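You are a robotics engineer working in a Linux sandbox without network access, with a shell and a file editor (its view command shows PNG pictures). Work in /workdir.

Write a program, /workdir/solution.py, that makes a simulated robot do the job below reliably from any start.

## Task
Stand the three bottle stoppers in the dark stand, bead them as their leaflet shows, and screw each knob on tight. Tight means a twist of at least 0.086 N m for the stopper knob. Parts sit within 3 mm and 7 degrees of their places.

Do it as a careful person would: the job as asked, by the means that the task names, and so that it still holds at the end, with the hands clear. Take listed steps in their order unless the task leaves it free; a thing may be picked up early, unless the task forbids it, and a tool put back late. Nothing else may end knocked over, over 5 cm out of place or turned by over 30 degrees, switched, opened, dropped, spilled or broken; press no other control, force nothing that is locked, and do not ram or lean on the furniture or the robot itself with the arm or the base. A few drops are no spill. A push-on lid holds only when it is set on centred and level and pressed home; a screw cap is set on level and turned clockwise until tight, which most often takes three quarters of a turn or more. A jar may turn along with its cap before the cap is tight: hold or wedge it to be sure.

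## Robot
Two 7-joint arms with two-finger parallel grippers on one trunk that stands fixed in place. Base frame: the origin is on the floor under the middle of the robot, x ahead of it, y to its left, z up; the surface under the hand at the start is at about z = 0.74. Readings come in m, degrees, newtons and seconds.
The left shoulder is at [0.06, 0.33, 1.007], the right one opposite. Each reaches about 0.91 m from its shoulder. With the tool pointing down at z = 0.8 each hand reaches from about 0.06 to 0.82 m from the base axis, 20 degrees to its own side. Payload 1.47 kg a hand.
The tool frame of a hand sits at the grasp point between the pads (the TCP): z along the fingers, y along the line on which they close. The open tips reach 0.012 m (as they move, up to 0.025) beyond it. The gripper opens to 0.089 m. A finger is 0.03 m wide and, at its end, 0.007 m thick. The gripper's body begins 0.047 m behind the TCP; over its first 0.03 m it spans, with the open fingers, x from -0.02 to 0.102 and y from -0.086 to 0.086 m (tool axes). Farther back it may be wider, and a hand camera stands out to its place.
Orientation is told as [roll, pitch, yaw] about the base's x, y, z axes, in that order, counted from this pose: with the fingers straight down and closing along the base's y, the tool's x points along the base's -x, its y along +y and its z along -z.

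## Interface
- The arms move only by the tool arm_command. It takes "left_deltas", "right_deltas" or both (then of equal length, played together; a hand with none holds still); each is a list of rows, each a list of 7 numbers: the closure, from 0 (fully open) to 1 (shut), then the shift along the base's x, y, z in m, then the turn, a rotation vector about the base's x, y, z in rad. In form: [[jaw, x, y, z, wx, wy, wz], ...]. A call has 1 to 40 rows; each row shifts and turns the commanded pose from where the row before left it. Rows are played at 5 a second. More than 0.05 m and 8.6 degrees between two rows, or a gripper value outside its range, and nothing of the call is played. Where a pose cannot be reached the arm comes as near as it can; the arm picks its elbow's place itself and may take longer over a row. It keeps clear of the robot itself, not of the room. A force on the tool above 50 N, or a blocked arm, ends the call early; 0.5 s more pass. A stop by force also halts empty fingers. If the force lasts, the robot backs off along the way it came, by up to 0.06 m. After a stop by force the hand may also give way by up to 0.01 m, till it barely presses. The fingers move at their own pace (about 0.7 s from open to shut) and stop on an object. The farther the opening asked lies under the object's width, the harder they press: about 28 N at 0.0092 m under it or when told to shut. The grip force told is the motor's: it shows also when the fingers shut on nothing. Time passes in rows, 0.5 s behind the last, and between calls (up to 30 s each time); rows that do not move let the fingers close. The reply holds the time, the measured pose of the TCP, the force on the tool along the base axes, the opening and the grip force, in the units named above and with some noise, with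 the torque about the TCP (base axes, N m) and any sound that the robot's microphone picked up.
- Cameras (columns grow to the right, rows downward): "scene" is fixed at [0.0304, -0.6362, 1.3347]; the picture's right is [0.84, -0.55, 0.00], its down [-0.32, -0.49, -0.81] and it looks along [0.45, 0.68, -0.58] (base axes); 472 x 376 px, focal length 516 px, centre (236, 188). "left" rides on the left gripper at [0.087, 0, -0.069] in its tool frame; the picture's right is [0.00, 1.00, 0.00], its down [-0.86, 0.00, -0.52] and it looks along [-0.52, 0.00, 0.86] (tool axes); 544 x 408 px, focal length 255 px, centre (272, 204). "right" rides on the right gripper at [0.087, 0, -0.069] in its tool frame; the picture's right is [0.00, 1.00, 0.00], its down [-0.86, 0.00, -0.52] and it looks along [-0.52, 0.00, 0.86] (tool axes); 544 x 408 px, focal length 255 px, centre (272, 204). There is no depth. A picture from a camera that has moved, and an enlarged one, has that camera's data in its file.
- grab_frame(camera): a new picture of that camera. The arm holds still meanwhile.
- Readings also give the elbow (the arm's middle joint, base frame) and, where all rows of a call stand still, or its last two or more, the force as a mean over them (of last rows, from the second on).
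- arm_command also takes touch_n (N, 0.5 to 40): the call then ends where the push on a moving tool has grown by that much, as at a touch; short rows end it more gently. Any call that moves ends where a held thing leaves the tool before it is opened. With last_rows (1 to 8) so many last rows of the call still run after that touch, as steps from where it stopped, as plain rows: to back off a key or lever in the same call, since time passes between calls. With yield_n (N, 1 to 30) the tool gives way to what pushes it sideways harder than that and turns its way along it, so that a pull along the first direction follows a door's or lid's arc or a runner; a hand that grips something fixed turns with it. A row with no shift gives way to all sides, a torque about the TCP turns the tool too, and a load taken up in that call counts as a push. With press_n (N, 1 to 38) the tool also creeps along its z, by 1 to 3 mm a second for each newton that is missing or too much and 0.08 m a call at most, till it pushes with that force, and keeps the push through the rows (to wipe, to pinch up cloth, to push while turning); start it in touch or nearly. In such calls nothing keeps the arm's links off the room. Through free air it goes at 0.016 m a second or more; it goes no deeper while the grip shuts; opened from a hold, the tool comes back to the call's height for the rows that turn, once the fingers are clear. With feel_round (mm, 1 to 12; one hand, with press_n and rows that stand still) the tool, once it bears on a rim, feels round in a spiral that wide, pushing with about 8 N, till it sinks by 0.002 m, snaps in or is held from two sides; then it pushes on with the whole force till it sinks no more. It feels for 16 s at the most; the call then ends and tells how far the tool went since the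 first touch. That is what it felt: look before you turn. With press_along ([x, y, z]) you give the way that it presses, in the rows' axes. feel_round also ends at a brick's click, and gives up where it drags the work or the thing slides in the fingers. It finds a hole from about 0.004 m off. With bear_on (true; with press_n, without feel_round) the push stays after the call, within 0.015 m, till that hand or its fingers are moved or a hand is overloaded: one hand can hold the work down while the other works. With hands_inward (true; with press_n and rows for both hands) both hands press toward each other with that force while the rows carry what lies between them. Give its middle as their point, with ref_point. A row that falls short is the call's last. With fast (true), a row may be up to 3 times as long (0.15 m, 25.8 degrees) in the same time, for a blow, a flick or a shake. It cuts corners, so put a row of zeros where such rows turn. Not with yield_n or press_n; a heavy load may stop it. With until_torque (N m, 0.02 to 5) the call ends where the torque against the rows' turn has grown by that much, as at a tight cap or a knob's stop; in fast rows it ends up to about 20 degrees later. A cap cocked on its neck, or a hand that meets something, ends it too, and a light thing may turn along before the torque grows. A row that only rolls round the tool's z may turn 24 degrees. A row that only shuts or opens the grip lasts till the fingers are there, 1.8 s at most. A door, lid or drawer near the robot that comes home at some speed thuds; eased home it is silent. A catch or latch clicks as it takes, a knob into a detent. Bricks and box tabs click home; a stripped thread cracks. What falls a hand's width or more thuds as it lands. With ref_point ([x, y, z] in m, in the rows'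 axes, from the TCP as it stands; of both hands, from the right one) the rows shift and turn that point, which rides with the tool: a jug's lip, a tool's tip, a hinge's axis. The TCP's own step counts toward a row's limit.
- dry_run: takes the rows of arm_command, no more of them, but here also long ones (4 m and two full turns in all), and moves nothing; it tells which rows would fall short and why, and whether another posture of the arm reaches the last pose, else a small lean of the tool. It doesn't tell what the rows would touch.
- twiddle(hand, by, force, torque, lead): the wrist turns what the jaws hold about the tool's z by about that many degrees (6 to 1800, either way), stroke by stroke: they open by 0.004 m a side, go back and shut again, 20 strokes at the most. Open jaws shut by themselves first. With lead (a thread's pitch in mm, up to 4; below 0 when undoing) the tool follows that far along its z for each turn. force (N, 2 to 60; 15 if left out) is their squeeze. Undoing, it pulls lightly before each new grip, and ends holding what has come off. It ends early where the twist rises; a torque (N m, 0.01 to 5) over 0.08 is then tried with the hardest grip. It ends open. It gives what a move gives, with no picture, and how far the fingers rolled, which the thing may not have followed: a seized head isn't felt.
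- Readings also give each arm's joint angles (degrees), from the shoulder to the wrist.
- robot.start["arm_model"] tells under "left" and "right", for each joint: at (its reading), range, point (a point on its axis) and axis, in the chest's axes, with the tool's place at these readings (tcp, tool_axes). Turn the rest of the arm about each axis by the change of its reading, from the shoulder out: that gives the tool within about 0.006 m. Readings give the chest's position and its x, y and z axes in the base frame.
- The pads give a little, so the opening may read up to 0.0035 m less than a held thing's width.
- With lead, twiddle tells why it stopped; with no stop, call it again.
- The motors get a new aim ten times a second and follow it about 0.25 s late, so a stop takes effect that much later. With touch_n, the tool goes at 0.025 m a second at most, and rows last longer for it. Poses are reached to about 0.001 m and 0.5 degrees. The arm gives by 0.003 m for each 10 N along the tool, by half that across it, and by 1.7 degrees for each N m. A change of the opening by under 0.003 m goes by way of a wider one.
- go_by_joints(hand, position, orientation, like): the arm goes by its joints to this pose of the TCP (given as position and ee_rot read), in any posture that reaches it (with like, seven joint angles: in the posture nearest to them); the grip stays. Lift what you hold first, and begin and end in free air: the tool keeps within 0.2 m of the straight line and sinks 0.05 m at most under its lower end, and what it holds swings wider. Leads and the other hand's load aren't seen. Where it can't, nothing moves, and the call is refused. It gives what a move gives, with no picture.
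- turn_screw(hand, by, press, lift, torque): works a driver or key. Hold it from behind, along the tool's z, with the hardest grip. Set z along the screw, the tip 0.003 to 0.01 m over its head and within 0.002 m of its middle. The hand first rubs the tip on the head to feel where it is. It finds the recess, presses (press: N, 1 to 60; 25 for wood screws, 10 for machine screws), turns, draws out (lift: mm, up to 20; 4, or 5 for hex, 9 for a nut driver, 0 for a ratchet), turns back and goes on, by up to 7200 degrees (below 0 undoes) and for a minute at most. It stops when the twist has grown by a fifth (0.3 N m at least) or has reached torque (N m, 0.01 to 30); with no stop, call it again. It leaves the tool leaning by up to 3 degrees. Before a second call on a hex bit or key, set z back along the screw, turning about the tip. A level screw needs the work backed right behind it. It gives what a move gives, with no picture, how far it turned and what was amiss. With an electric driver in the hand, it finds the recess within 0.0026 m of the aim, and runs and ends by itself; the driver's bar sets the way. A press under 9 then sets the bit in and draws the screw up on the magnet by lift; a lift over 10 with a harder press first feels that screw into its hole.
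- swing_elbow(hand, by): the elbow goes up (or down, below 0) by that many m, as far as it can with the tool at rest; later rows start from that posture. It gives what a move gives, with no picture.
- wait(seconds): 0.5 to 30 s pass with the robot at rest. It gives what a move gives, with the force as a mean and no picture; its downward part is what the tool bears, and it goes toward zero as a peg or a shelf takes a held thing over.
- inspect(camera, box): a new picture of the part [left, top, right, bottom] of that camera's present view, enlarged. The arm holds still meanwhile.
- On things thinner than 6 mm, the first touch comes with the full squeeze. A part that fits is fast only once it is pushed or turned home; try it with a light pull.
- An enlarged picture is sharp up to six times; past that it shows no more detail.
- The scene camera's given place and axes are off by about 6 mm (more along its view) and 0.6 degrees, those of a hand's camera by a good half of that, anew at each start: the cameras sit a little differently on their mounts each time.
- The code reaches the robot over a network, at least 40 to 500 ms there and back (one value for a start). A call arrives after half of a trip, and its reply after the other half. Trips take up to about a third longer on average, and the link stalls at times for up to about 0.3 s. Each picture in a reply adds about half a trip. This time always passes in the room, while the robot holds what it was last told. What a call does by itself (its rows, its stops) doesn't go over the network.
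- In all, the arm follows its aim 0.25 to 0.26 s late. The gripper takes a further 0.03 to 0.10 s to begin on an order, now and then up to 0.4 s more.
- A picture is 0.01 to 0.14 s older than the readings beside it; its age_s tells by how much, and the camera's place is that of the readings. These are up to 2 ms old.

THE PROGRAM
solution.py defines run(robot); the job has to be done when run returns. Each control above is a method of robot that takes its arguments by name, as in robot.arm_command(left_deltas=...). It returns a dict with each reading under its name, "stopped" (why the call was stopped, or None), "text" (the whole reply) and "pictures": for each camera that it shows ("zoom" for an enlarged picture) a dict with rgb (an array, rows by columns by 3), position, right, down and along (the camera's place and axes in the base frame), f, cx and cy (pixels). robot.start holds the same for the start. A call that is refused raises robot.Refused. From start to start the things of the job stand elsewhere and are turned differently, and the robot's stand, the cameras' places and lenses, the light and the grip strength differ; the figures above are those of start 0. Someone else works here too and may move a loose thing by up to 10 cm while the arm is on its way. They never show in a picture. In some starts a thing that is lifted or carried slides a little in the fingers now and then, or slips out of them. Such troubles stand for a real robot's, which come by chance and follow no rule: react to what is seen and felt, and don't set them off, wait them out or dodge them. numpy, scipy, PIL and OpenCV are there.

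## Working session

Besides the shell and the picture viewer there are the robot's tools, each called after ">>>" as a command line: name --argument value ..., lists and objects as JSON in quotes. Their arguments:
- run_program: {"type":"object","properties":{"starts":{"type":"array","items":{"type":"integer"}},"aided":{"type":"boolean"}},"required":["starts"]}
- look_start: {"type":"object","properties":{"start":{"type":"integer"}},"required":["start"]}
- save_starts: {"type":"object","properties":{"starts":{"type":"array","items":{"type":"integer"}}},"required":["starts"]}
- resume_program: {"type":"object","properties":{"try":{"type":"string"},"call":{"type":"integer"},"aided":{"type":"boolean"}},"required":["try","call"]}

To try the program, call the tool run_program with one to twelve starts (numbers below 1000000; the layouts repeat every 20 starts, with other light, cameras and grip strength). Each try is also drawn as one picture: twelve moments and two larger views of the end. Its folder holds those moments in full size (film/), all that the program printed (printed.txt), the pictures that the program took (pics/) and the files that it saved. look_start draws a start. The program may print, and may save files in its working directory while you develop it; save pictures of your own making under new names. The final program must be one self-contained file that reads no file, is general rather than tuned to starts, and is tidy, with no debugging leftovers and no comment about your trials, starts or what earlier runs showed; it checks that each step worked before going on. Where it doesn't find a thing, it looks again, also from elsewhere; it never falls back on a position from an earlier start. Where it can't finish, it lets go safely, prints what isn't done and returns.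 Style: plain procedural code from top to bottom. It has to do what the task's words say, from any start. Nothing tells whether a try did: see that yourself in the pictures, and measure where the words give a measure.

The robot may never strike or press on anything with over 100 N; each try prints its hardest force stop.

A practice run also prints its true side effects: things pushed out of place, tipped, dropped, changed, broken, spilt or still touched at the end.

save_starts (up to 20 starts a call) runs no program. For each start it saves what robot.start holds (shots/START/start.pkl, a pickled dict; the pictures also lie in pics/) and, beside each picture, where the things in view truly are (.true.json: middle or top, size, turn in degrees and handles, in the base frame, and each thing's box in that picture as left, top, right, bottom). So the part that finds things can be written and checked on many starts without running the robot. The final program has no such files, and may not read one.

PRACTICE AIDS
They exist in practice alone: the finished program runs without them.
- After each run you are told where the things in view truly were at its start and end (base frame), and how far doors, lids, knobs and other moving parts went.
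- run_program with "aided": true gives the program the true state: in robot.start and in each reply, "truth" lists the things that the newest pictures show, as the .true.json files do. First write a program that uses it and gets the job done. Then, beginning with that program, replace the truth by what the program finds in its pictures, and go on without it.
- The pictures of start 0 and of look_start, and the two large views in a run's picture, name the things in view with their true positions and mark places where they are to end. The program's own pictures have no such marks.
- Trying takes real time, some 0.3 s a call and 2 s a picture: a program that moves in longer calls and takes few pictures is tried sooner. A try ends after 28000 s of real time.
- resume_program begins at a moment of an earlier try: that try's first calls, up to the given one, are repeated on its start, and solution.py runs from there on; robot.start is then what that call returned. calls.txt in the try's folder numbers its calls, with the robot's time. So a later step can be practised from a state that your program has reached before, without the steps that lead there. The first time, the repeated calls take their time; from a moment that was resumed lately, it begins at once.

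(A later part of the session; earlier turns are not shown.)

View /workdir/my/a.png

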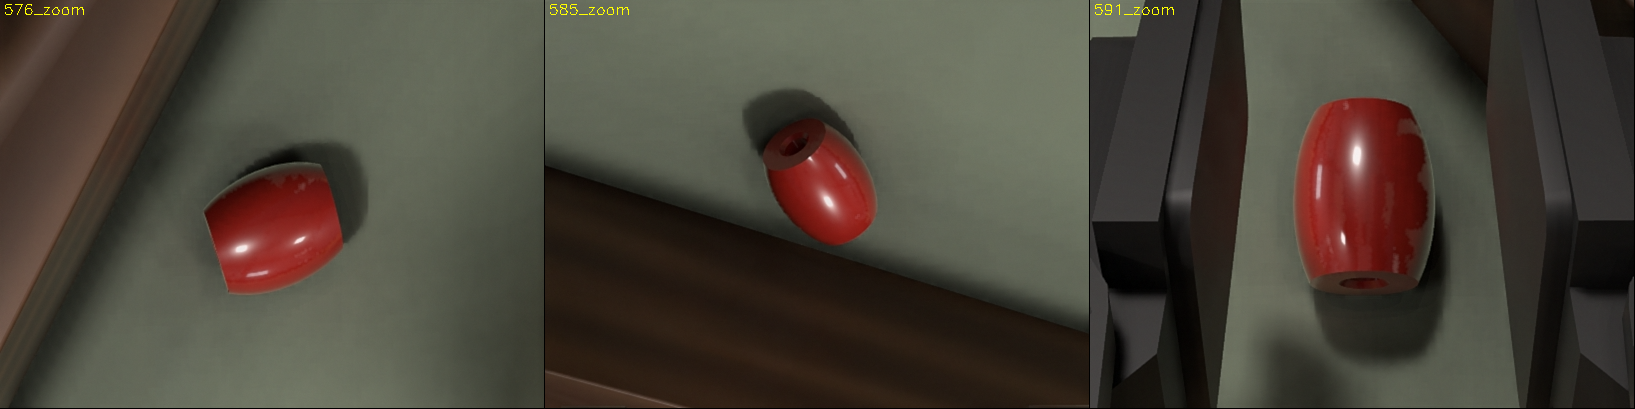

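```bash
cd /workdir && ls && ls my runs | head -80 && wc -l src/*.py my/dev.py && cat mk.sh && cat src/00_head.py src/05_things.py src/10_motion.py
```

```text
log.txt
mk.sh
my
pics
runs
shots
solution.py
src
start0
my:
a.png
b.png
c1.py
c2.py
c3.py
c4.py
d.py
dev.py
e.py
f.py
h.py
k2.py
k3.py
kin.py
lib0.py
m_left_0.png
m_left_1.png
m_left_2.png
m_right_0.png
m_right_1.png
m_right_2.png
m_scene_0.png
m_scene_1.png
m_scene_2.png
mont.py
mount20.npy
mount21.npy
mount23.npy
mount42.npy
mount43.npy
mount47.npy
mount48.npy
mount49.npy
mount57.npy
p1.py
p2.py
q1.py
q2.py
q3.py
q4.py
s1.py
s2.py
s3.py
sheet.py
stack.py
tr.py
w.py

runs:
002_start1
003_start0
004_start0
005_start0
006_start0
007_start0
008_start0
009_start0
010_start10
011_start0
012_start0
013_start0
014_start0
015_start20
015_start21
015_start22
015_start23
016_start20
016_start22
017_start42
017_start43
017_start47
017_start48
017_start49
017_start57
018_start0
019_start0
020_start100
020_start103
020_start106
   39 src/00_head.py
   80 src/05_things.py
  154 src/10_motion.py
  169 src/20_pictures.py
  168 src/30_survey.py
  147 src/40_room.py
  119 src/50_locate.py
  137 src/60_pick.py
  282 src/70_job.py
   64 my/dev.py
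 1359 total
#!/bin/bash
# mk.sh [extra python line]: development build
cd /workdir; cat src/*.py my/dev.py > solution.py; [ -n "$1" ] && echo "$1" >> solution.py; python -m pyflakes solution.py 2>/dev/null | head; python -c "import solution"
"""Stand three bottle stoppers in the dark stand, bead them and screw their knobs tight.

Lengths are in metres and angles in degrees, in the robot's base frame unless told otherwise.
"""
import itertools

import cv2
import numpy as np
from scipy import ndimage
from scipy.optimize import least_squares
from scipy.spatial.distance import cdist
from scipy.spatial.transform import Rotation

HANDS = ("right", "left")
SIDE = {"left": 1, "right": -1}
OTHER = {"left": "right", "right": "left"}
UP = np.array([0.0, 0.0, 1.0])
FINGERS_DOWN = np.diag([-1.0, 1.0, -1.0])
FULL_OPENING = 0.089
TIP_REACH = 0.0253          # the finger ends beyond the TCP when they hold a small thing
PAD = 0.015                 # half the width of a finger
CRUISE = 0.92               # a height of the TCP at which the fingers clear the stoppers
CAMERA_AT = np.array([0.087, 0.0, -0.069])
CAMERA_AXES = np.array([[0.0, 1.0, 0.0], [-0.856, 0.0, -0.517], [-0.517, 0.0, 0.856]]).T


class Record:
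    """A bundle of named values."""

    def __init__(self, **values):
        vars(self).update(values)


class Trouble(Exception):
    """A step cannot be done."""


# All that is known while the job runs; run() fills it.
W = Record()


# ---------------------------------------------------------------- the things of the job

TABLE = 0.74
STAND = Record(length=0.176, width=0.064, top=TABLE + 0.052, spacing=0.058)
HOLDER = Record(length=0.15, width=0.047, top=TABLE + 0.052, spacing=0.052)

BOARD_TOP, PIN_TOP = TABLE + 0.009, TABLE + 0.016
HEAD_TOP, ROD_TIP = TABLE + 0.066, TABLE + 0.127      # of a standing stopper
LEAFLET_LEAN, LEAFLET_TOP, CLUTTER_TOP = 20, TABLE + 0.32, TABLE + 0.055
PINS = list(itertools.product((-0.0825, -0.0275, 0.0275, 0.0825), (-0.028, 0.028)))
MAP_CORNER, MAP_SIZE = np.array([0.1, -0.48]), (760, 1000)

# Red over green and blue over green, as logarithms.
COLOUR = {"wood": (0.15, -0.25), "mat": (-0.09, -0.08), "cloth": (-0.09, 0.15), "stand": (0.26, -0.14), "white": (0.0, 0.01),
          "knob": (-0.01, 0.04), "gold": (0.18, -0.62), "orange": (0.6, -1.0), "red": (1.05, -0.1),
          "green": (-0.68, -0.5), "blue": (-0.5, 0.67)}


def turned(profile, creases=(), mouths=()):
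    """A turned shape from (radius, height) pairs in mm, bottom first.

    Creases are the numbers of the pairs that show as a line; mouths are circles in its end faces.
    """
    profile = np.array(profile) / 1000
    return Record(profile=profile, creases=creases, mouths=np.reshape(mouths, (-1, 2)) / 1000,
                  radius=profile[:, 0].max(), height=np.ptp(profile[:, 1]))


def bead(diameter, height, face):
    """A bead whose side is an arc between two flat faces of this diameter."""
    arc = 2 * np.arctan2(diameter - face, height)
    angles = np.linspace(-arc, arc, 9)
    side = np.c_[diameter / 2 - height / 2 * (1 - np.cos(angles)) / np.sin(arc), height / 2 * np.sin(angles) / np.sin(arc)]
    mouths = [(radius, end * (height / 2 - sunk)) for end in (-1, 1) for radius, sunk in ((3.3, 0), (2.4, 0.9))]
    return turned([(0, -height / 2), *side, (0, height / 2)], (1, 9), mouths)


# A part's origin is its middle, a stopper's the top of its head.
ROD = [(1.9, 54), (1.91, 60), (0.8, 61), (0, 61)]
SHAPE = {"gold": bead(17.9, 10, 16), "white": bead(16.1, 14, 10.4), "blue": bead(21.9, 20, 7),
         "orange": bead(27.8, 26, 7), "green": bead(23.5, 12, 18.8), "red": bead(18.4, 22, 14),
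         "knob": turned([(0, -8), (5.5, -8), (5.5, -5), (8.8, -3.8), (8.8, 4.8), (4.7, 8), (0, 8)],
                        (1, 2, 3, 4, 5), [(2, -8)]),
         "stopper": turned([(0, -14), (12.3, -14), (12.3, -2.4), (1.9, 0), *ROD], (2, 4, 5))}
PARTS = [kind for kind in SHAPE if kind != "stopper"]
CONE_AND_HEAD = turned([(0, -59), (1.5, -59), (8.5, -24), (8.8, -14), (12.3, -14), (12.3, -2.4), (1.9, 0), (0, 0)], (5,))
HOLE = turned([(0, 0), (9.5, 0), (0, 0.01)])

# The score with which a fit of each shape is sure. Half of it is enough where the thing is expected.
SURE = {"gold": 0.45, "white": 0.45, "blue": 0.4, "orange": 0.4, "green": 0.45, "red": 0.4, "knob": 0.2, "stopper": 0.12, "hole": 0.2}

# The beads of the leaflet, from the head of each stopper up; the stoppers from left to right.
PATTERNS = (("gold", "blue", "gold", "white"), ("white", "orange", "white"), ("green", "gold", "red", "gold"))


def extent(shape, rise):
    """How far a shape reaches from its origin in a direction that has this share along its axis."""
    rise = np.clip(rise, -1, 1)[..., None]
    return (shape.profile[:, 0] * np.sqrt(1 - rise ** 2) + shape.profile[:, 1] * rise).max(-1)


def lean(kind, axis):
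    """The angle by which a thing is off upright. A bead is the same either way up."""
    rise = axis[..., 2] if kind in ("knob", "stopper") else np.abs(axis[..., 2])
    return np.degrees(np.arccos(np.clip(rise, -1, 1)))


def stack_top(stopper):
    return HEAD_TOP + sum(SHAPE[kind].height for kind in stopper.beads)


def rod_end(stopper):
    """The shape of a stopper from its uppermost bead up."""
    if not stopper.beads:
        return SHAPE["stopper"]
    top, below = stack_top(stopper) - HEAD_TOP, SHAPE[stopper.beads[-1]]
    side = (below.profile[:-1] + [0, top - below.height / 2]) * 1000
    return turned([*side, (1.9, top * 1000 - 0.01), *ROD], (9, 11, 12))


# ---------------------------------------------------------------- moving the arms

def unit(v):
    return v / max(np.linalg.norm(v), 1e-12)


def heading(angle):
    """The level unit vector at this angle from the base's x."""
    angle = np.radians(angle)
    return np.stack([np.cos(angle), np.sin(angle), 0 * angle], -1)


def bearing(v):
    return np.degrees(np.arctan2(v[..., 1], v[..., 0]))


def wrap(angle):
    return (angle + 180) % 360 - 180


def combinations(*choices):
    """Every way to take one of each of the choices, as one array for each."""
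    return np.array(list(itertools.product(*choices)), float).T


def axes(yaw, pitch=0.0):
    """Tool axes. The camera lies opposite heading(yaw); a pitch below 0 points the fingers along it."""
    return Rotation.from_euler("yz", np.stack(np.broadcast_arrays(pitch, yaw), -1), degrees=True).as_matrix() @ FINGERS_DOWN


def apply(frames, vectors):
    return (frames @ np.asarray(vectors)[..., None])[..., 0]


def note(reply):
    W.now.update(reply)
    return reply


def tool(hand):
    """The measured place and axes of a hand."""
    turn = Rotation.from_euler("xyz", W.now[hand + "_ee_rot"], degrees=True).as_matrix()
    return np.array(W.now[hand + "_position"]), turn @ FINGERS_DOWN


def opening(hand):
    return W.now[hand + "_gripper_width"]


def wrist_middle(hand, place):
    """The yaw at which the wrist is in the middle of its one turn, at this place."""
    return bearing(place - W.shoulder[hand]) + SIDE[hand] * 180


def wrist_yaw(hand, place, yaw):
    """The same yaw, counted within the one turn that the wrist has at this place."""
    middle = wrist_middle(hand, place)
    return middle + wrap(yaw - middle)


def stretch(hand, places, frames):
    """How far the wrist is from the shoulder in these poses."""
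    inward = W.shoulder[hand] - places + 0.247 * frames[..., 2]
    along = (inward * frames[..., 2]).sum(-1)
    return np.hypot(along, np.sqrt((inward ** 2).sum(-1) - along ** 2) - 0.076)


def strain(hand, places, yaws, pitches):
    """A cost for poses: none when easy, growing toward the arm's limits and infinite past them."""
    reach = stretch(hand, places, axes(yaws, pitches))
    twist = np.abs(wrap(yaws - wrist_middle(hand, places)))
    cost = 150 * np.maximum(reach - 0.6, 0) + 0.15 * np.maximum(twist - 135, 0)
    return np.where((reach < 0.635) & (twist < 162), cost, np.inf)


def command(hand, place, frame):
    """Keep a hand's commanded pose."""
    arm = W.arm[hand]
    arm.place, arm.axes = place, frame
    arm.yaw += wrap(bearing(frame[:, 1]) - 90 - arm.yaw)
    arm.pitch = -np.degrees(np.arctan2(frame[:, 2] @ heading(arm.yaw), -frame[2, 2]))


def between(start, end, step, turn):
    """Evenly spaced poses after start and up to end; a pose is (place, yaw, pitch)."""
    shift, swing = np.linalg.norm(end[0] - start[0]), np.hypot(end[1] - start[1], end[2] - start[2])
    count = max(1, int(np.ceil(max(shift / step, swing / turn))))
    return [tuple(a + (b - a) * part / count for a, b in zip(start, end)) for part in range(1, count + 1)]


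def path(hand, poses, step, turn):
    """The places, yaws and pitches on the way through poses, with a short rest at each."""
    arm = W.arm[hand]
    way = [(arm.place, arm.yaw, arm.pitch)]
    for pose in poses:
        way += between(way[-1], pose, step, turn) + [pose]
    return [np.array(values) for values in zip(*way[1:])]


def rows_to(hand, poses, step, turn):
    arm = W.arm[hand]
    places, yaws, pitches = path(hand, poses, step, turn)
    frames = Rotation.from_matrix([arm.axes, *axes(yaws, pitches)])
    turns = (frames[1:] * frames[:-1].inv()).as_rotvec()
    return np.c_[np.full(len(places), arm.jaw), np.diff([arm.place, *places], axis=0), turns].round(7).tolist()


def play(hand, rows, **options):
    """Play rows on one hand. Returns why they were stopped, or None."""
    arm = W.arm[hand]
    for first in range(0, len(rows), 40):
        batch = rows[first:first + 40]
        reply = note(W.robot.arm_command(**{hand + "_deltas": batch}, **options))
        for row in batch:
            command(hand, arm.place + row[1:4], Rotation.from_rotvec(row[4:]).as_matrix() @ arm.axes)
        if reply["stopped"]:
            command(hand, *tool(hand))
        if arm.held and opening(hand) < arm.held.width / 2:
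            arm.held = None
            raise Trouble("it slipped out of the fingers")
        if reply["stopped"]:
            return reply["stopped"]
    return None


def go(hand, *poses):
    """Move freely through poses."""
    stopped = play(hand, rows_to(hand, poses, 0.04, 8))
    if stopped:
        raise Trouble(stopped)


def shift(hand, by, step=0.02, **options):
    """Move the tool in a straight line without turning it. Returns why it was stopped, or None."""
    arm = W.arm[hand]
    return play(hand, rows_to(hand, [(arm.place + by, arm.yaw, arm.pitch)], step, 8), **options)


def settle(hand, target, point, **options):
    """Bring a point of the tool onto a target by small corrections, unless it touches something."""
    for gain in (1, 0.7, 0.7, 0.7):
        place, frame = tool(hand)
        error = target - place - frame @ point
        if np.linalg.norm(error) < 0.0004 or shift(hand, gain * error, **options):
            return


def set_fingers(hand, width):
    """Open the fingers to a width, or shut them with 0, and wait for them."""
    arm = W.arm[hand]
    arm.jaw, arm.held = float(1 - width / FULL_OPENING), None
    play(hand, [[arm.jaw, 0, 0, 0, 0, 0, 0]])
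```

```bash
cd /workdir && cat src/20_pictures.py src/30_survey.py
```

```text
# ---------------------------------------------------------------- pictures

def snap(hand, box):
    """An enlarged picture of a box of the hand camera's view."""
    shot = W.robot.inspect(camera=hand, box=[int(round(edge)) for edge in box])["pictures"]["zoom"]
    return Record(hand=hand, rgb=np.asarray(shot["rgb"], np.float32), at=np.array(shot["position"]),
                  axes=np.array([shot["right"], shot["down"], shot["along"]]).T, f=shot["f"],
                  middle=np.array([shot["cx"], shot["cy"]]) - 0.5, edges=None)


def snap_at(hand, place, radius):
    """A picture that takes in everything within this radius of a place."""
    tcp, frame = tool(hand)
    local = (place - tcp - frame @ CAMERA_AT) @ frame @ CAMERA_AXES
    view = W.view[hand]
    half = view.size / 2 * np.clip(2 * view.f * radius * np.linalg.norm(local) / local[2] ** 2 / view.size[1], 1 / 6, 1)
    middle = np.clip(view.size / 2 + view.f * local[:2] / local[2], half, view.size - half)
    return snap(hand, [*(middle - half), *(middle + half)])


def eye(picture):
    """The camera's place and axes, with the measured error of its mount taken out."""
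    mount = W.mount[picture.hand]
    return picture.at + picture.axes @ mount[:3], picture.axes @ Rotation.from_rotvec(mount[3:]).as_matrix()


def project(picture, points):
    at, frame = eye(picture)
    local = (points - at) @ frame
    return picture.middle + picture.f * local[..., :2] / local[..., 2:]


def sample(image, pixels):
    """Image values at a rows x columns x 2 array of pixels."""
    return cv2.remap(image, np.asarray(pixels, np.float32), None, cv2.INTER_LINEAR)


def tones(picture):
    """For each pixel: red over green, blue over green and brightness, as logarithms, without colour cast."""
    red, green, blue = np.log(picture.rgb + 4).transpose(2, 0, 1)
    cast = W.cast[picture.hand]
    return np.dstack([red - green - cast[0], blue - green - cast[1], np.log(picture.rgb.mean(2) + 4)]).astype(np.float32)


def measure_cast(hand, pictures):
    """Find a camera's colour cast as the shift that best explains both the wood and the mat."""
    W.cast[hand] = np.zeros(2)
    colours = np.concatenate([tones(picture)[::3, ::3, :2].reshape(-1, 2) for picture in pictures])
    bins = np.arange(-1, 1, 0.005)
    counts = ndimage.gaussian_filter(np.histogram2d(*colours.T, bins=[bins, bins])[0], 3)
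    wood, mat = (ndimage.shift(counts, -np.array(COLOUR[name]) / 0.005, order=1) for name in ("wood", "mat"))
    W.cast[hand] = bins[list(np.unravel_index(np.argmax(wood * mat), counts.shape))]


def likeness(tone, name):
    """How well each pixel has the named colour, from 0 to 1. Its hue counts more than its strength."""
    strength = float(np.hypot(*COLOUR[name]))
    red, blue = (value / strength for value in COLOUR[name])
    along = tone[..., 0] * red + tone[..., 1] * blue - strength
    across = tone[..., 0] * blue - tone[..., 1] * red
    return np.exp(-0.5 * ((along / (0.04 + 0.22 * strength)) ** 2 + (across / (0.04 + 0.1 * strength)) ** 2))


def edges(picture):
    """A coarse and a fine field of the picture's sharp edges: the direction of each, doubled, as a vector."""
    if picture.edges is None:
        image = cv2.GaussianBlur(np.log(picture.rgb + 40), (0, 0), 1.2)
        down, right = np.gradient(image, axis=(0, 1))
        power = (right ** 2 + down ** 2).sum(2)
        sharp = np.clip((np.sqrt(power) / (cv2.GaussianBlur(np.sqrt(power), (0, 0), 2.5) + 1e-6) - 0.9) / 0.3, 0, 1)
        field = np.dstack([(right ** 2 - down ** 2).sum(2), 2 * (right * down).sum(2)])
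        field *= (sharp / (ndimage.maximum_filter(power, 5) + 3 * np.median(power) + 2e-5))[..., None]
        picture.edges = [cv2.GaussianBlur(field, (0, 0), blur) for blur in (4.0, 1.4)]
        picture.light = cv2.GaussianBlur(np.log(picture.rgb.mean(2) + 10), (0, 0), 3)
    return picture.edges


def outline(shape, centre, axis, at):
    """Points on the visible edges of a turned shape, and a near point on the same edge for each."""
    radius, height = shape.profile.T
    above = (at - centre) @ axis
    front = at - centre - above * axis + 1e-7
    away, front = np.linalg.norm(front), unit(front)
    widens, rises = np.diff(radius), np.diff(height) + 1e-9
    reach = np.arccos(np.clip((radius[:-1] + widens / rises * (above - height[:-1])) / away, -1, 1))

    # Edges are straight pieces in (radius, height, angle from the front).
    chain = np.c_[np.repeat(shape.profile, 2, axis=0)[1:-1], np.repeat(reach, 2)]
    pieces = list(zip(chain, chain[1:]))
    pieces += [([*shape.profile[k], 0], [*shape.profile[k], min(reach[k - 1:k + 1])]) for k in shape.creases]
    pieces += [([r, z, 0], [r, z, np.pi]) for r, z in shape.mouths if (above - z) * np.sign(z) > 0]
    first, last = np.array(pieces).transpose(1, 0, 2)
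    length = np.linalg.norm((last - first) * np.c_[np.ones((len(first), 2)), first[:, 0]], axis=1)
    length[(first[:, 2] == last[:, 2]) & (np.sin(first[:, 2]) < 1e-6)] = 0
    spacing = length.sum() / 56
    marks = (np.arange(56) + 0.5) * spacing
    index = np.searchsorted(np.cumsum(length), marks)
    way = (last - first)[index] / length[index, None]
    spots = last[index] - way * (np.cumsum(length)[index] - marks)[:, None]
    pairs = np.array([spots, spots + way * spacing / 10])

    r, z, angle = np.concatenate([pairs, pairs * [1, 1, -1]], axis=1).T
    local = np.stack([r * np.cos(angle), r * np.sin(angle), z], -1)
    ray = local[:, :1] + unit([away, 0, above]) * np.arange(0.001, 0.03, 0.001)[:, None]
    hidden = np.hypot(ray[..., 0], ray[..., 1]) < np.interp(ray[..., 2], height, radius, 0, 0) - 0.0005
    hidden &= np.abs(ray[..., 2] - height[[0, -1]].mean()) < np.ptp(height) / 2 - 0.0003
    points = centre + local[~hidden.any(1)] @ np.array([front, np.cross(axis, front), axis])
    return points[:, 0], points[:, 1]


def moved(points, centre, shifts, turns):
    return points + shifts[:, None] + np.cross(turns[:, None], points - centre)


def scores(shape, pictures, centre, axis, shifts, turns, fine):
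    """How much of the shape's edges the pictures show after each of these small shifts and turns."""
    total = 0
    for picture in pictures:
        at, frame = eye(picture)
        points, near = outline(shape, centre, axis, at)
        pixels = project(picture, points)
        along = 10 * (project(picture, near) - pixels)
        angle, length = 2 * np.arctan2(along[:, 1], along[:, 0]), np.linalg.norm(along, axis=1)
        scale = picture.f / ((centre - at) @ frame[:, 2])

        # Edges that fall on the same line in the picture count only once.
        reach = max(0.0005 * scale, 0.6 * length.max())
        crowd = np.exp(-0.5 * (cdist(pixels, pixels) / reach) ** 2) @ length / (2.5 * reach)
        weight = length / np.maximum(crowd, 1) / (scale * (2 * shape.radius + shape.height) * np.pi / 2)

        field = sample(edges(picture)[fine], project(picture, moved(points, centre, shifts, turns)))
        total = total + (-field[..., 0] * np.cos(angle) - field[..., 1] * np.sin(angle) - 0.04 * (1 + fine)) @ weight

        # A mouth that faces the camera is darker than the face to either side of it.
        facing = unit(at - centre) @ axis
        if abs(facing) > 0.3 and np.any(shape.mouths[:, 1] * facing > 0):
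            spots = centre + np.sign(facing) * shape.height / 2 * axis + np.outer([0, -0.0045, 0.0045], unit(np.cross(axis, at - centre)))
            light = sample(picture.light, project(picture, moved(spots, centre, shifts, turns)))
            total = total + np.clip(0.2 * (light[:, 1:].min(1) - light[:, 0]), -0.1, 0.1)
    return total / len(pictures)


def fit(shape, pictures, centre, ways, slack, tilt=0.0, frame=np.eye(3)):
    """Where a shape is in the pictures, with a score from 0 to 1.

    It is sought within slack of the centre along the frame's axes, with its own axis along one of
    the ways; tilt tells how far it may turn from that about the frame's axes.
    """
    slack, tilt = np.ones(3) * slack, np.radians(np.ones(3) * tilt)
    counts = np.ceil(slack / 0.001).astype(int)
    grid = np.array(list(itertools.product(*[np.arange(-n, n + 1) / max(n, 1) for n in counts]))) * slack @ frame.T
    found = []
    for way in ways:
        score = scores(shape, pictures, centre, way, grid, np.zeros((1, 3)), 0)
        found.append(Record(centre=centre + grid[score.argmax()], axis=np.array(way), score=score.max()))
    found = sorted(found, key=lambda pose: -pose.score)[:5]
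    random = np.random.default_rng(0)
    for pose in found:
        for count, scale in enumerate(0.78 ** np.arange(14)):
            steps = scale * random.standard_normal((150, 6)) * np.r_[np.minimum(slack, 0.001), tilt]
            shifts, turns = steps[:, :3] @ frame.T, steps[:, 3:] @ frame.T
            score = scores(shape, pictures, pose.centre, pose.axis, shifts, turns, int(count > 2))
            best = np.argsort(score)[-6:]
            pose.centre = pose.centre + shifts[best].mean(0)
            pose.axis = Rotation.from_rotvec(turns[best].mean(0)).apply(pose.axis)
            pose.score = score[best].mean()
    return max(found, key=lambda pose: pose.score)


# ---------------------------------------------------------------- finding things from above

def cell(place):
    """The row and column of a place on the map, which has a cell for each square millimetre."""
    index = np.round((np.asarray(place)[..., :2] - MAP_CORNER) * 1000).astype(int)
    return tuple(np.moveaxis(np.clip(index, 0, np.array(MAP_SIZE) - 1), -1, 0))


def map_places(height):
    rows, columns = np.indices(MAP_SIZE) / 1000
    return np.dstack([rows + MAP_CORNER[0], columns + MAP_CORNER[1], np.full(MAP_SIZE, height)])


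def corners(block, margin=0.0):
    along, across = heading(block.yaw) * (block.length / 2 + margin), heading(block.yaw + 90) * (block.width / 2 + margin)
    return np.array([[*(block.centre + a * along + b * across)[:2], z]
                     for z in (TABLE, block.top) for a, b in ((1, 1), (1, -1), (-1, -1), (-1, 1))])


def from_above(pictures, height, names, blocks=()):
    """Maps at this height of the brightness and the named colours, each a mean over the pictures that show it."""
    total, count = np.zeros((1 + len(names), *MAP_SIZE), np.float32), np.zeros(MAP_SIZE, np.float32)
    places = map_places(height)
    for picture in pictures:
        tone = tones(picture)
        seen = np.ones(tone.shape[:2], np.float32)
        for block in blocks:
            cv2.fillConvexPoly(seen, cv2.convexHull(project(picture, corners(block, 0.002)).astype(np.int32)), 0)
        pixels = project(picture, places).astype(np.float32)
        count += sample(seen, pixels)
        total += [sample(seen * layer, pixels) for layer in [tone[..., 2], *(likeness(tone, name) for name in names)]]
    return dict(zip(["light", *names], total / np.where(count > 0.5, count, np.nan)))


def around(image, inner, outer):
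    """The mean of a map over a ring about each cell, its radii in mm, leaving out unseen cells."""
    distance = np.hypot(*(np.indices([2 * int(outer) + 1] * 2) - int(outer)))
    ring = ((distance >= inner) & (distance <= outer)).astype(np.float32)
    seen = np.isfinite(image)
    total, count = (cv2.filter2D(np.float32(layer), -1, ring / ring.sum()) for layer in (np.where(seen, image, 0), seen))
    return total / np.maximum(count, 0.6)


def peaks(response, least, height):
    """The places where a map is highest, as (value, place), best first."""
    found = np.argwhere((response == ndimage.maximum_filter(response, 15)) & (response > least))
    return sorted(((response[i, j], np.array([*(MAP_CORNER + [i / 1000, j / 1000]), height])) for i, j in found),
                  key=lambda peak: -peak[0])


def find_stand(pictures):
    """The stand, placed where its outline best parts dark wood from other things on the mat."""
    dark = np.nan_to_num(from_above(pictures, STAND.top, ["stand"])["stand"])[::2, ::2]
    offsets = np.dstack([*(np.indices((111, 111)) - 55) * 0.002, np.zeros((111, 111))])
    found = []
    for yaw in range(0, 180, 2):
        outside = np.maximum(np.abs(offsets @ heading(yaw)) - STAND.length / 2, np.abs(offsets @ heading(yaw + 90)) - STAND.width / 2)
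        inner, outer = (outside < 0) & (outside > -0.014), (outside > 0) & (outside < 0.012)
        response = cv2.filter2D(np.float32(dark), -1, inner / inner.sum() - outer / outer.sum()) * (W.off_mat[::2, ::2] < 0.02)
        place = MAP_CORNER + 0.002 * np.array(np.unravel_index(response.argmax(), response.shape))
        found.append(Record(**vars(STAND), centre=np.array([*place, STAND.top]), yaw=yaw, score=response.max()))
    stand = max(found, key=lambda stand: stand.score)
    if stand.score < 0.15:
        raise Trouble("the stand is not to be seen")
    return stand


def find_holder(pictures):
    """The light wooden holder, placed where three stopper heads lie in a row at its spacing; else None."""
    view = from_above(pictures, HEAD_TOP, ["knob", "wood"])
    heads = (around(view["knob"], 0, 10) - around(view["knob"], 15, 20)) * around(view["wood"], 15, 20)
    best, most = None, 0.1
    for (first, a), (second, b) in itertools.combinations(peaks(heads, most, HOLDER.top)[:40], 2):
        value = min(first, second, heads[cell((a + b) / 2)])
        if abs(np.linalg.norm(a - b) - 2 * HOLDER.spacing) < 0.008 and value > most:
            best, most = Record(**vars(HOLDER), centre=(a + b) / 2, yaw=bearing(a - b) % 180), value
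    return best


def seat(block, number):
    """The top of the head of a stopper that stands in a hole of the stand or the holder."""
    return block.centre + (1 - number) * block.spacing * heading(block.yaw) + (HEAD_TOP - block.top) * UP


def patches(mask, width, least):
    """The connected parts of a mask that are this wide and have this many cells, each as a mask."""
    disc = cv2.getStructuringElement(cv2.MORPH_ELLIPSE, (width, width))
    labels, _ = ndimage.label(cv2.morphologyEx(np.uint8(mask), cv2.MORPH_OPEN, disc))
    return [labels == label for label, size in enumerate(np.bincount(labels.ravel())) if label and size >= least]


def rectangle(mask, top):
    """The smallest block that stands on a mask."""
    middle, sides, yaw = cv2.minAreaRect(np.argwhere(mask).astype(np.float32))
    return Record(centre=np.array([*(MAP_CORNER + np.array(middle) / 1000), top]), top=top,
                  yaw=yaw + 90 * np.argmax(sides), length=max(sides) / 1000, width=min(sides) / 1000)


def post(centre, radius, top):
    return Record(centre=np.array(centre), yaw=0, length=2 * radius, width=2 * radius, top=top, round=True)


def put_on(heights, *blocks):
    """Raise a map of heights to the tops of these blocks."""
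    for block in blocks:
        layer = np.zeros(MAP_SIZE, np.float32)
        if hasattr(block, "round"):
            cv2.circle(layer, cell(block.centre)[::-1], round(block.width * 500), float(block.top), -1)
        else:
            cv2.fillConvexPoly(layer, np.int32(cell(corners(block)[:4])[::-1]).T, float(block.top))
        np.maximum(heights, layer, out=heights)
    return heights


def map_mat(pictures):
    green = patches(from_above(pictures, TABLE, ["mat"])["mat"] > 0.55, 9, 3000)
    if not green:
        raise Trouble("the mat is not to be seen")
    W.mat = rectangle(np.any(green, axis=0), TABLE)
    W.off_mat = ndimage.distance_transform_edt(put_on(np.zeros(MAP_SIZE, np.float32), W.mat) == 0) / 1000


def map_ground(view):
    """Map the heights of the pin boards, the leaflet and whatever else stands beside the mat."""
    W.ground = np.full(MAP_SIZE, TABLE, np.float32)

    wood = ndimage.binary_fill_holes((view["wood"] > np.maximum(view["mat"], 0.05)) & (W.off_mat == 0))
    for patch in patches(wood, 31, 8000):
        board = rectangle(patch, BOARD_TOP)
        pins = [post(board.centre + a * heading(board.yaw) + b * heading(board.yaw + 90), 0.002, PIN_TOP) for a, b in PINS]
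        put_on(W.ground, board, *pins)

    bare = ndimage.binary_opening(view["bare"] > 0.6, iterations=2)
    for patch in patches(ndimage.binary_fill_holes(bare) & ~bare & (W.off_mat > 0.02), 9, 0):
        W.ground[patch] = CLUTTER_TOP

    x = map_places(TABLE)[..., 0]
    paper = ndimage.binary_closing(view["white"] > 0.45, iterations=3) & (x > corners(W.mat)[:, 0].max())
    last_seen = np.where(np.isfinite(view["white"]), x, corners(W.mat)[:, 0].max()).max(0)
    front = np.min([np.where(patch, x, 1).min(0) for patch in patches(paper, 3, 600)] + [last_seen], axis=0)
    behind = x - ndimage.minimum_filter1d(front, 41)
    slope = np.minimum(TABLE + 0.02 + behind / np.tan(np.radians(LEAFLET_LEAN)), LEAFLET_TOP)
    W.leaflet = behind > 0
    W.ground = np.float32(np.where(W.leaflet, np.maximum(W.ground, slope), W.ground))


def find_parts(view):
    """All that looks like a loose bead or knob, the likeliest first."""
    likely = np.exp(-(W.off_mat / 0.12) ** 2) * ~ndimage.binary_dilation(W.leaflet, iterations=4)
    found = []
    for kind in PARTS:
        radius = SHAPE[kind].radius * 1000
        like = around(view[kind], 0, 3)
        ring = [np.roll(like, np.int32(np.round((radius + 6) * heading(angle)[:2])), (0, 1)) for angle in range(0, 360, 30)]
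        response = around(view[kind], 0, 0.85 * radius) - np.sort(ring, axis=0)[-4:].mean(0)
        response *= np.clip(1.6 * around(view["bare"], radius + 3, radius + 7), 0, 1)
        if kind in ("white", "knob"):
            brighter = around(view["light"], 0.4 * radius, 0.85 * radius) - around(view["light"], radius + 3, radius + 9)
            response *= 0.75 + 0.25 * np.tanh((brighter - 0.15) / 0.1) * (1 if kind == "white" else -1)
        found += [Record(kind=kind, centre=place, axis=UP, score=value, in_hand=False)
                  for value, place in peaks(response * likely, 0.12, TABLE + 0.012)]
    parts = []
    for part in sorted(found, key=lambda part: -part.score):
        if all(np.linalg.norm(part.centre - other.centre) > 0.014 for other in parts):
            parts.append(part)
    return parts
```

```bash
cd /workdir && cat src/40_room.py src/50_locate.py
```

```text
# ---------------------------------------------------------------- keeping clear of things

LEVELS = TABLE + np.array([0, 1, 5, 10, 13, 17, 21, 25, 30, 36, 44, 52.3, 58, 67, 80, 100, 128, 140, 170, 210, 260, 321]) / 1000


def posts(thing):
    """Upright cylinders that enclose a loose part, or a stopper with all that is on it."""
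    if thing.kind == "stopper":
        return [post(thing.centre, 0.014, stack_top(thing)), post(thing.centre, 0.009, ROD_TIP + 0.01 * thing.capped)]
    shape = SHAPE[thing.kind]
    radius = shape.radius if lean(thing.kind, thing.axis) < 7 else np.hypot(*shape.profile.T).max()
    return [post(thing.centre, radius, thing.centre[2] + extent(shape, thing.axis[2]))]


def map_room(without=None):
    """For each level, map how far every cell is from the nearest thing that rises to that level."""
    things = [thing for thing in W.parts + W.stoppers if thing is not without and not thing.in_hand]
    heights = put_on(W.ground.copy(), W.stand, W.holder, *(block for thing in things for block in posts(thing)))
    W.room = np.array([cv2.distanceTransform(np.uint8(heights < level), cv2.DIST_L2, 5) for level in LEVELS])


def room_at(points, radius=0.0):
    """How far balls of this radius about the points could move sideways before they meet something."""
    level = np.maximum(np.searchsorted(LEVELS, points[..., 2] - radius, "right") - 1, 0)
    return W.room[(level, *cell(points))] / 1000 - radius


def hand_balls(narrow, wide):
    """Balls (x, y, z, radius) in the tool frame that stand for a hand whose fingers move between two openings."""
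    inner, outer = narrow / 2, wide / 2
    groups = [(np.linspace(-PAD, PAD, 7), np.linspace(inner, outer + 0.007, 4), [TIP_REACH], [0]),
              ([-PAD, PAD], [inner, outer + 0.007], [0.017, 0.009, 0, -0.008, -0.015], [0]),
              ([-0.009, 0, 0.009], [outer + 0.013], [0.017, 0.005, -0.01], [0]),
              *(([-0.012, 0, 0.012], [outer + y], [z], [0.006]) for y, z in ((0.011, -0.025), (0.03, -0.037), (0.048, -0.049))),
              ([-0.008, 0.008], [0.008, 0.026, 0.045], [-0.06, -0.08], [0.014]),
              ([-0.012, 0.012], [0.012, 0.035], [-0.105, -0.13], [0.027]),
              ([0.04, 0.065, 0.09], [0.008], [-0.086], [0.023]),
              ([0], [0], [-0.17, -0.21, -0.25, -0.29], [0.056])]
    half = np.concatenate([combinations(*group).T for group in groups])
    return np.concatenate([half, half * [1, -1, 1, 1]])


def present_balls(hand):
    """The balls of a hand as it is now, with what it holds."""
    held = W.arm[hand].held
    balls = hand_balls(opening(hand), opening(hand))
    if held is None:
        return balls
    profile = (CONE_AND_HEAD if held.thing.kind == "stopper" else SHAPE[held.thing.kind]).profile
    return np.r_[balls, np.c_[held.centre + np.outer(profile[:, 1], held.axis), 0.6 * profile[:, 0]]]


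def clearance(balls, places, frames):
    return room_at(places[..., None, :] + balls[:, :3] @ np.swapaxes(frames, -1, -2), balls[:, 3]).min(-1)


def crowding(clear, enough):
    """A cost for clearances: one for each millimetre that is missing, and infinite where there is none."""
    return np.where(clear > 0.0005, 1000 * np.maximum(enough - clear, 0), np.inf)


def route(hand, place, yaw, pitch, approach=np.zeros(3)):
    """A clear way up, across and down to where a last straight approach to a pose begins; None if there is none."""
    arm = W.arm[hand]
    yaw = wrist_yaw(hand, place, yaw)
    ends = [(arm.place, arm.yaw, arm.pitch), (place - approach, yaw, pitch)]
    balls, ways = present_balls(hand), []
    for rise, *backs in itertools.product((0, 0.04, 0.08), (0, 0.04, 0.12), (0, 0.04, 0.12)):
        tops = [(np.r_[at[:2] - back * unit((at - W.shoulder[hand])[:2]), max(at[2], CRUISE + rise)], *angles)
                for (at, *angles), back in zip(ends, backs)]
        poses = [top for top, end in zip(tops, ends) if np.linalg.norm(top[0] - end[0]) > 0.005] + ends[1:]
        places, yaws, pitches = path(hand, poses, 0.008, 4)
        frames = axes(yaws, pitches)
        clear = clearance(balls, places, frames)
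        rising = np.linalg.norm((places - arm.place)[:, :2], axis=1) < 0.003
        if (rising | ((clear > 0) & (stretch(hand, places, frames) < 0.637))).all():
            ways.append(((np.maximum(0.015 - clear, 0) ** 2).sum() + 0.001 * (rise + sum(backs)), poses))
    for _, poses in sorted(ways, key=lambda way: way[0])[:2]:
        rows = rows_to(hand, [*poses, (place, yaw, pitch)], 0.15, 25)
        if "fall short" not in W.robot.dry_run(**{hand + "_deltas": rows})["text"]:
            return poses
    return None


def go_to_best(hand, cost, places, yaws, pitches, approach=np.zeros(3)):
    """Go to where the approach to the cheapest reachable one of these poses begins, and return its number.

    Each failed try of the present step adds more chance to the choice, so that the next one differs.
    """
    yaws, pitches = np.broadcast_arrays(yaws, pitches)
    approach = np.broadcast_to(approach, places.shape)
    cost = cost + strain(hand, places, yaws, pitches) + 0.006 * np.abs(wrist_yaw(hand, places, yaws) - W.arm[hand].yaw)
    cost = cost + W.failures * np.cos(np.radians(2 * yaws + W.random.uniform(0, 360)))
    for _ in range(12):
        best = np.argmin(cost)
        if not np.isfinite(cost[best]):
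            break
        poses = route(hand, places[best], yaws[best], pitches[best], approach[best])
        if poses:
            W.arm[hand].parked = False
            go(hand, *poses)
            if np.linalg.norm(tool(hand)[0] - W.arm[hand].place) > 0.012:
                command(hand, *tool(hand))
                raise Trouble("the arm fell short")
            return best
        cost[(np.abs(wrap(yaws - yaws[best])) < 12) & (pitches == pitches[best])] = np.inf
    raise Trouble("no clear pose is in reach")


def rest_place(hand):
    return np.array([0.33, SIDE[hand] * 0.42, 1.1])


def take_rest_posture(hand):
    """Put an arm that is high in free air into its rest posture, with the elbow up."""
    place = rest_place(hand)
    note(W.robot.go_by_joints(hand=hand, position=place.tolist(), orientation=[0, 0, 180],
                              like=[SIDE[hand] * 20, -35, 0, 125, 0, 90, 0]))
    W.arm[hand].yaw, W.arm[hand].parked = wrist_yaw(hand, place, 180), True
    command(hand, *tool(hand))


def park(hand):
    """Take an empty hand out of the way."""
    arm, place = W.arm[hand], rest_place(hand)
    if not arm.parked:
        straight_up = [(np.r_[arm.place[:2], 1.0], arm.yaw, arm.pitch), (place, wrist_yaw(hand, place, 180), 0)]
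        go(hand, *(route(hand, place, 180, 0) or straight_up))
        take_rest_posture(hand)


def look(hand, place, radius, slant, yaw=None):
    """Take a picture of a place with the camera slanting by this angle, from near the given or the present yaw."""
    wish = W.arm[hand].yaw if yaw is None else wrist_yaw(hand, place, yaw)
    yaws, off_fingers, heights = combinations(wish + np.arange(0, 360, 15), (0, 15, 30), (CRUISE, CRUISE + 0.05))
    pitches = off_fingers - slant
    frames = axes(yaws, pitches)
    above = heights + (frames @ CAMERA_AT)[:, 2] - place[2]
    lenses = place + above[:, None] * (UP - heading(yaws) * np.tan(np.radians(slant)))
    places = lenses - frames @ CAMERA_AT
    sight = room_at(place + (lenses - place)[:, None] * np.linspace(0.1, 0.8, 30)[:, None]).min(1)
    cost = crowding(clearance(present_balls(hand), places, frames), 0.02) + 1000 * np.maximum(0.016 - sight, 0)
    cost += 0.05 * np.abs(wrist_yaw(hand, places, yaws) - wish) + 0.2 * np.abs(pitches) + 60 * (heights - CRUISE)
    go_to_best(hand, cost, places, yaws, pitches)
    return snap_at(hand, place, radius)


# ---------------------------------------------------------------- knowing where things are

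def overviews():
    """Pictures from high above that cover the work place. Both hands end parked."""
    pictures = []
    for hand, rows in (("right", (-0.24, -0.07)), ("left", (0.28, 0.1))):
        W.arm[hand].parked, W.arm[hand].jaw = False, 0
        for x, y in ((0.31, rows[0]), (0.58, rows[0]), (0.58, rows[1]), (0.31, rows[1])):
            place = np.array([x, y, 1.14]) - axes(180, 17) @ CAMERA_AT
            go(hand, (place, wrist_yaw(hand, place, 180), 17))
            pictures.append(snap(hand, np.tile(W.view[hand].size, 2) * [0.193, 0, 0.807, 0.613]))
        go(hand, (rest_place(hand), wrist_yaw(hand, rest_place(hand), 180), 0))
        take_rest_posture(hand)
    return pictures


def survey(pictures):
    """Find the stand, the stoppers, the loose parts and what stands about them."""
    map_mat(pictures)
    stand = find_stand(pictures)
    if W.stand:
        stand.yaw = W.stand.yaw + wrap(2 * (stand.yaw - W.stand.yaw)) / 2
    if W.stand is None or np.linalg.norm(stand.centre - W.stand.centre) > 0.008 or abs(stand.yaw - W.stand.yaw) > 6:
        W.stand = stand
        for stopper in W.stoppers:
            stopper.centre = seat(stand, stopper.number) if stopper.placed else stopper.centre
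    if not any(stopper.placed for stopper in W.stoppers):
        W.holder = find_holder(pictures)
        if W.holder is None:
            raise Trouble("the stoppers are not to be seen")
        for stopper in W.stoppers:
            stopper.centre = seat(W.holder, stopper.number)

    blocks = [W.stand, W.holder, *(block for stopper in W.stoppers for block in posts(stopper))]
    view = from_above(pictures, TABLE + 0.011, ["mat", "wood", "cloth", *PARTS], blocks)
    view["bare"] = np.maximum.reduce([view[name] for name in ("mat", "wood", "cloth")])
    map_ground(view)
    W.parts = find_parts(view)


def calibrate(hand, pictures):
    """Measure how a hand's camera sits on its mount, and where the stand is, from the stand's three holes."""
    map_room()
    middle = wrist_middle(hand, W.stand.centre)
    pictures = [picture for picture in pictures if picture.hand == hand]
    pictures += [look(hand, W.stand.centre, 0.07, slant, middle + turn) for turn, slant in ((-130, 30), (-45, 20), (45, 30), (130, 20))]
    park(hand)

    def holes(x, y, yaw):
        return np.array([x, y, STAND.top - 0.0008]) + np.outer([-1, 0, 1], STAND.spacing * heading(yaw))

    guess = np.r_[np.zeros(6), W.stand.centre[:2], W.stand.yaw]
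    sightings = []
    for picture, (number, hole) in itertools.product(pictures, enumerate(holes(*guess[6:]))):
        pixel = project(picture, hole)
        if (pixel > 30).all() and (pixel < np.array(picture.rgb.shape[1::-1]) - 30).all():
            seen = fit(HOLE, [picture], hole, [UP], [0.012, 0.012, 0])
            sightings += [(picture, number, project(picture, seen.centre))] * int(seen.score > 0.1)

    def misses(values):
        W.mount[hand] = values[:6]
        pixels = [(project(picture, holes(*values[6:])[number]) - pixel) / picture.f for picture, number, pixel in sightings]
        return np.r_[200 * np.ravel(pixels), 0.15 * values[:6] / np.repeat([0.003, 0.006], 3)]

    best = least_squares(misses, guess, x_scale=[0.001] * 8 + [1], loss="soft_l1", f_scale=0.2).x
    if len(sightings) < 8 or np.median(np.abs(misses(best))) > 0.5:
        W.mount[hand] = np.zeros(6)
        raise Trouble("the holes of the stand are not where they seemed to be")
    W.stand.centre[:2], W.stand.yaw = best[6:8], best[8]


def directions(count, kind):
    """Evenly spread directions for the axis of a part; a bead needs only the upper half."""
    rise = 1 - 2 * (np.arange(count if kind == "knob" else count // 2) + 0.5) / count
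    return [UP, *(np.sqrt(1 - rise ** 2)[:, None] * heading(137.508 * np.arange(len(rise))) + np.outer(rise, UP))]


def rest_pose(kind, pictures, near):
    """How a part of this kind lies near a place."""
    shape = SHAPE[kind]
    rough = fit(shape, pictures, near, directions(24, kind), 0.007, 8)
    pose = fit(shape, pictures, rough.centre, directions(160, kind), 0.002, 6)
    pose.kind = kind
    return pose


def examine(hand, part):
    """Look closely at a loose part and settle its kind and pose."""
    map_room(part)
    near = np.array([*part.centre[:2], TABLE + SHAPE[part.kind].height / 2 + 0.005])
    kinds = ("white", "knob") if part.kind in ("white", "knob") else (part.kind,)
    pictures = [look(hand, near, 0.03, slant) for slant in (0, 30)]
    poses = [rest_pose(kind, pictures, near) for kind in kinds]
    pose = max(poses, key=lambda pose: pose.score - SURE[pose.kind])
    if lean(pose.kind, pose.axis) >= 7 or pose.score < SURE[pose.kind]:
        yaw = W.arm[hand].yaw
        pictures += [look(hand, near, 0.03, 45, yaw + turn) for turn in (100, -100)]
        poses = [rest_pose(kind, pictures, near) for kind in kinds]
        pose = max(poses, key=lambda pose: pose.score - SURE[pose.kind])
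    if pose.score < SURE[pose.kind] / 2:
        raise Trouble("it is not where it was seen")

    part.kind, part.centre, part.axis = pose.kind, pose.centre, UP if lean(pose.kind, pose.axis) < 7 else pose.axis
    resting = np.array([TABLE, BOARD_TOP]) + extent(SHAPE[part.kind], -part.axis[2])
    if np.abs(resting - part.centre[2]).min() < 0.003:
        part.centre[2] = resting[np.abs(resting - part.centre[2]).argmin()]
    own_patch = (np.linalg.norm(map_places(part.centre[2]) - part.centre, axis=2) < 0.024) & (W.ground == np.float32(CLUTTER_TOP))
    W.ground[own_patch] = TABLE
    map_room(part)


def locate(kind, shape, picture, centre, axis, slack):
    """Where a thing is in one picture, near where it should be."""
    seen = fit(shape, [picture], centre, [axis], slack)
    if seen.score < SURE[kind] / 2:
        raise Trouble(f"the {kind} is not where it should be")
    return seen.centre
```

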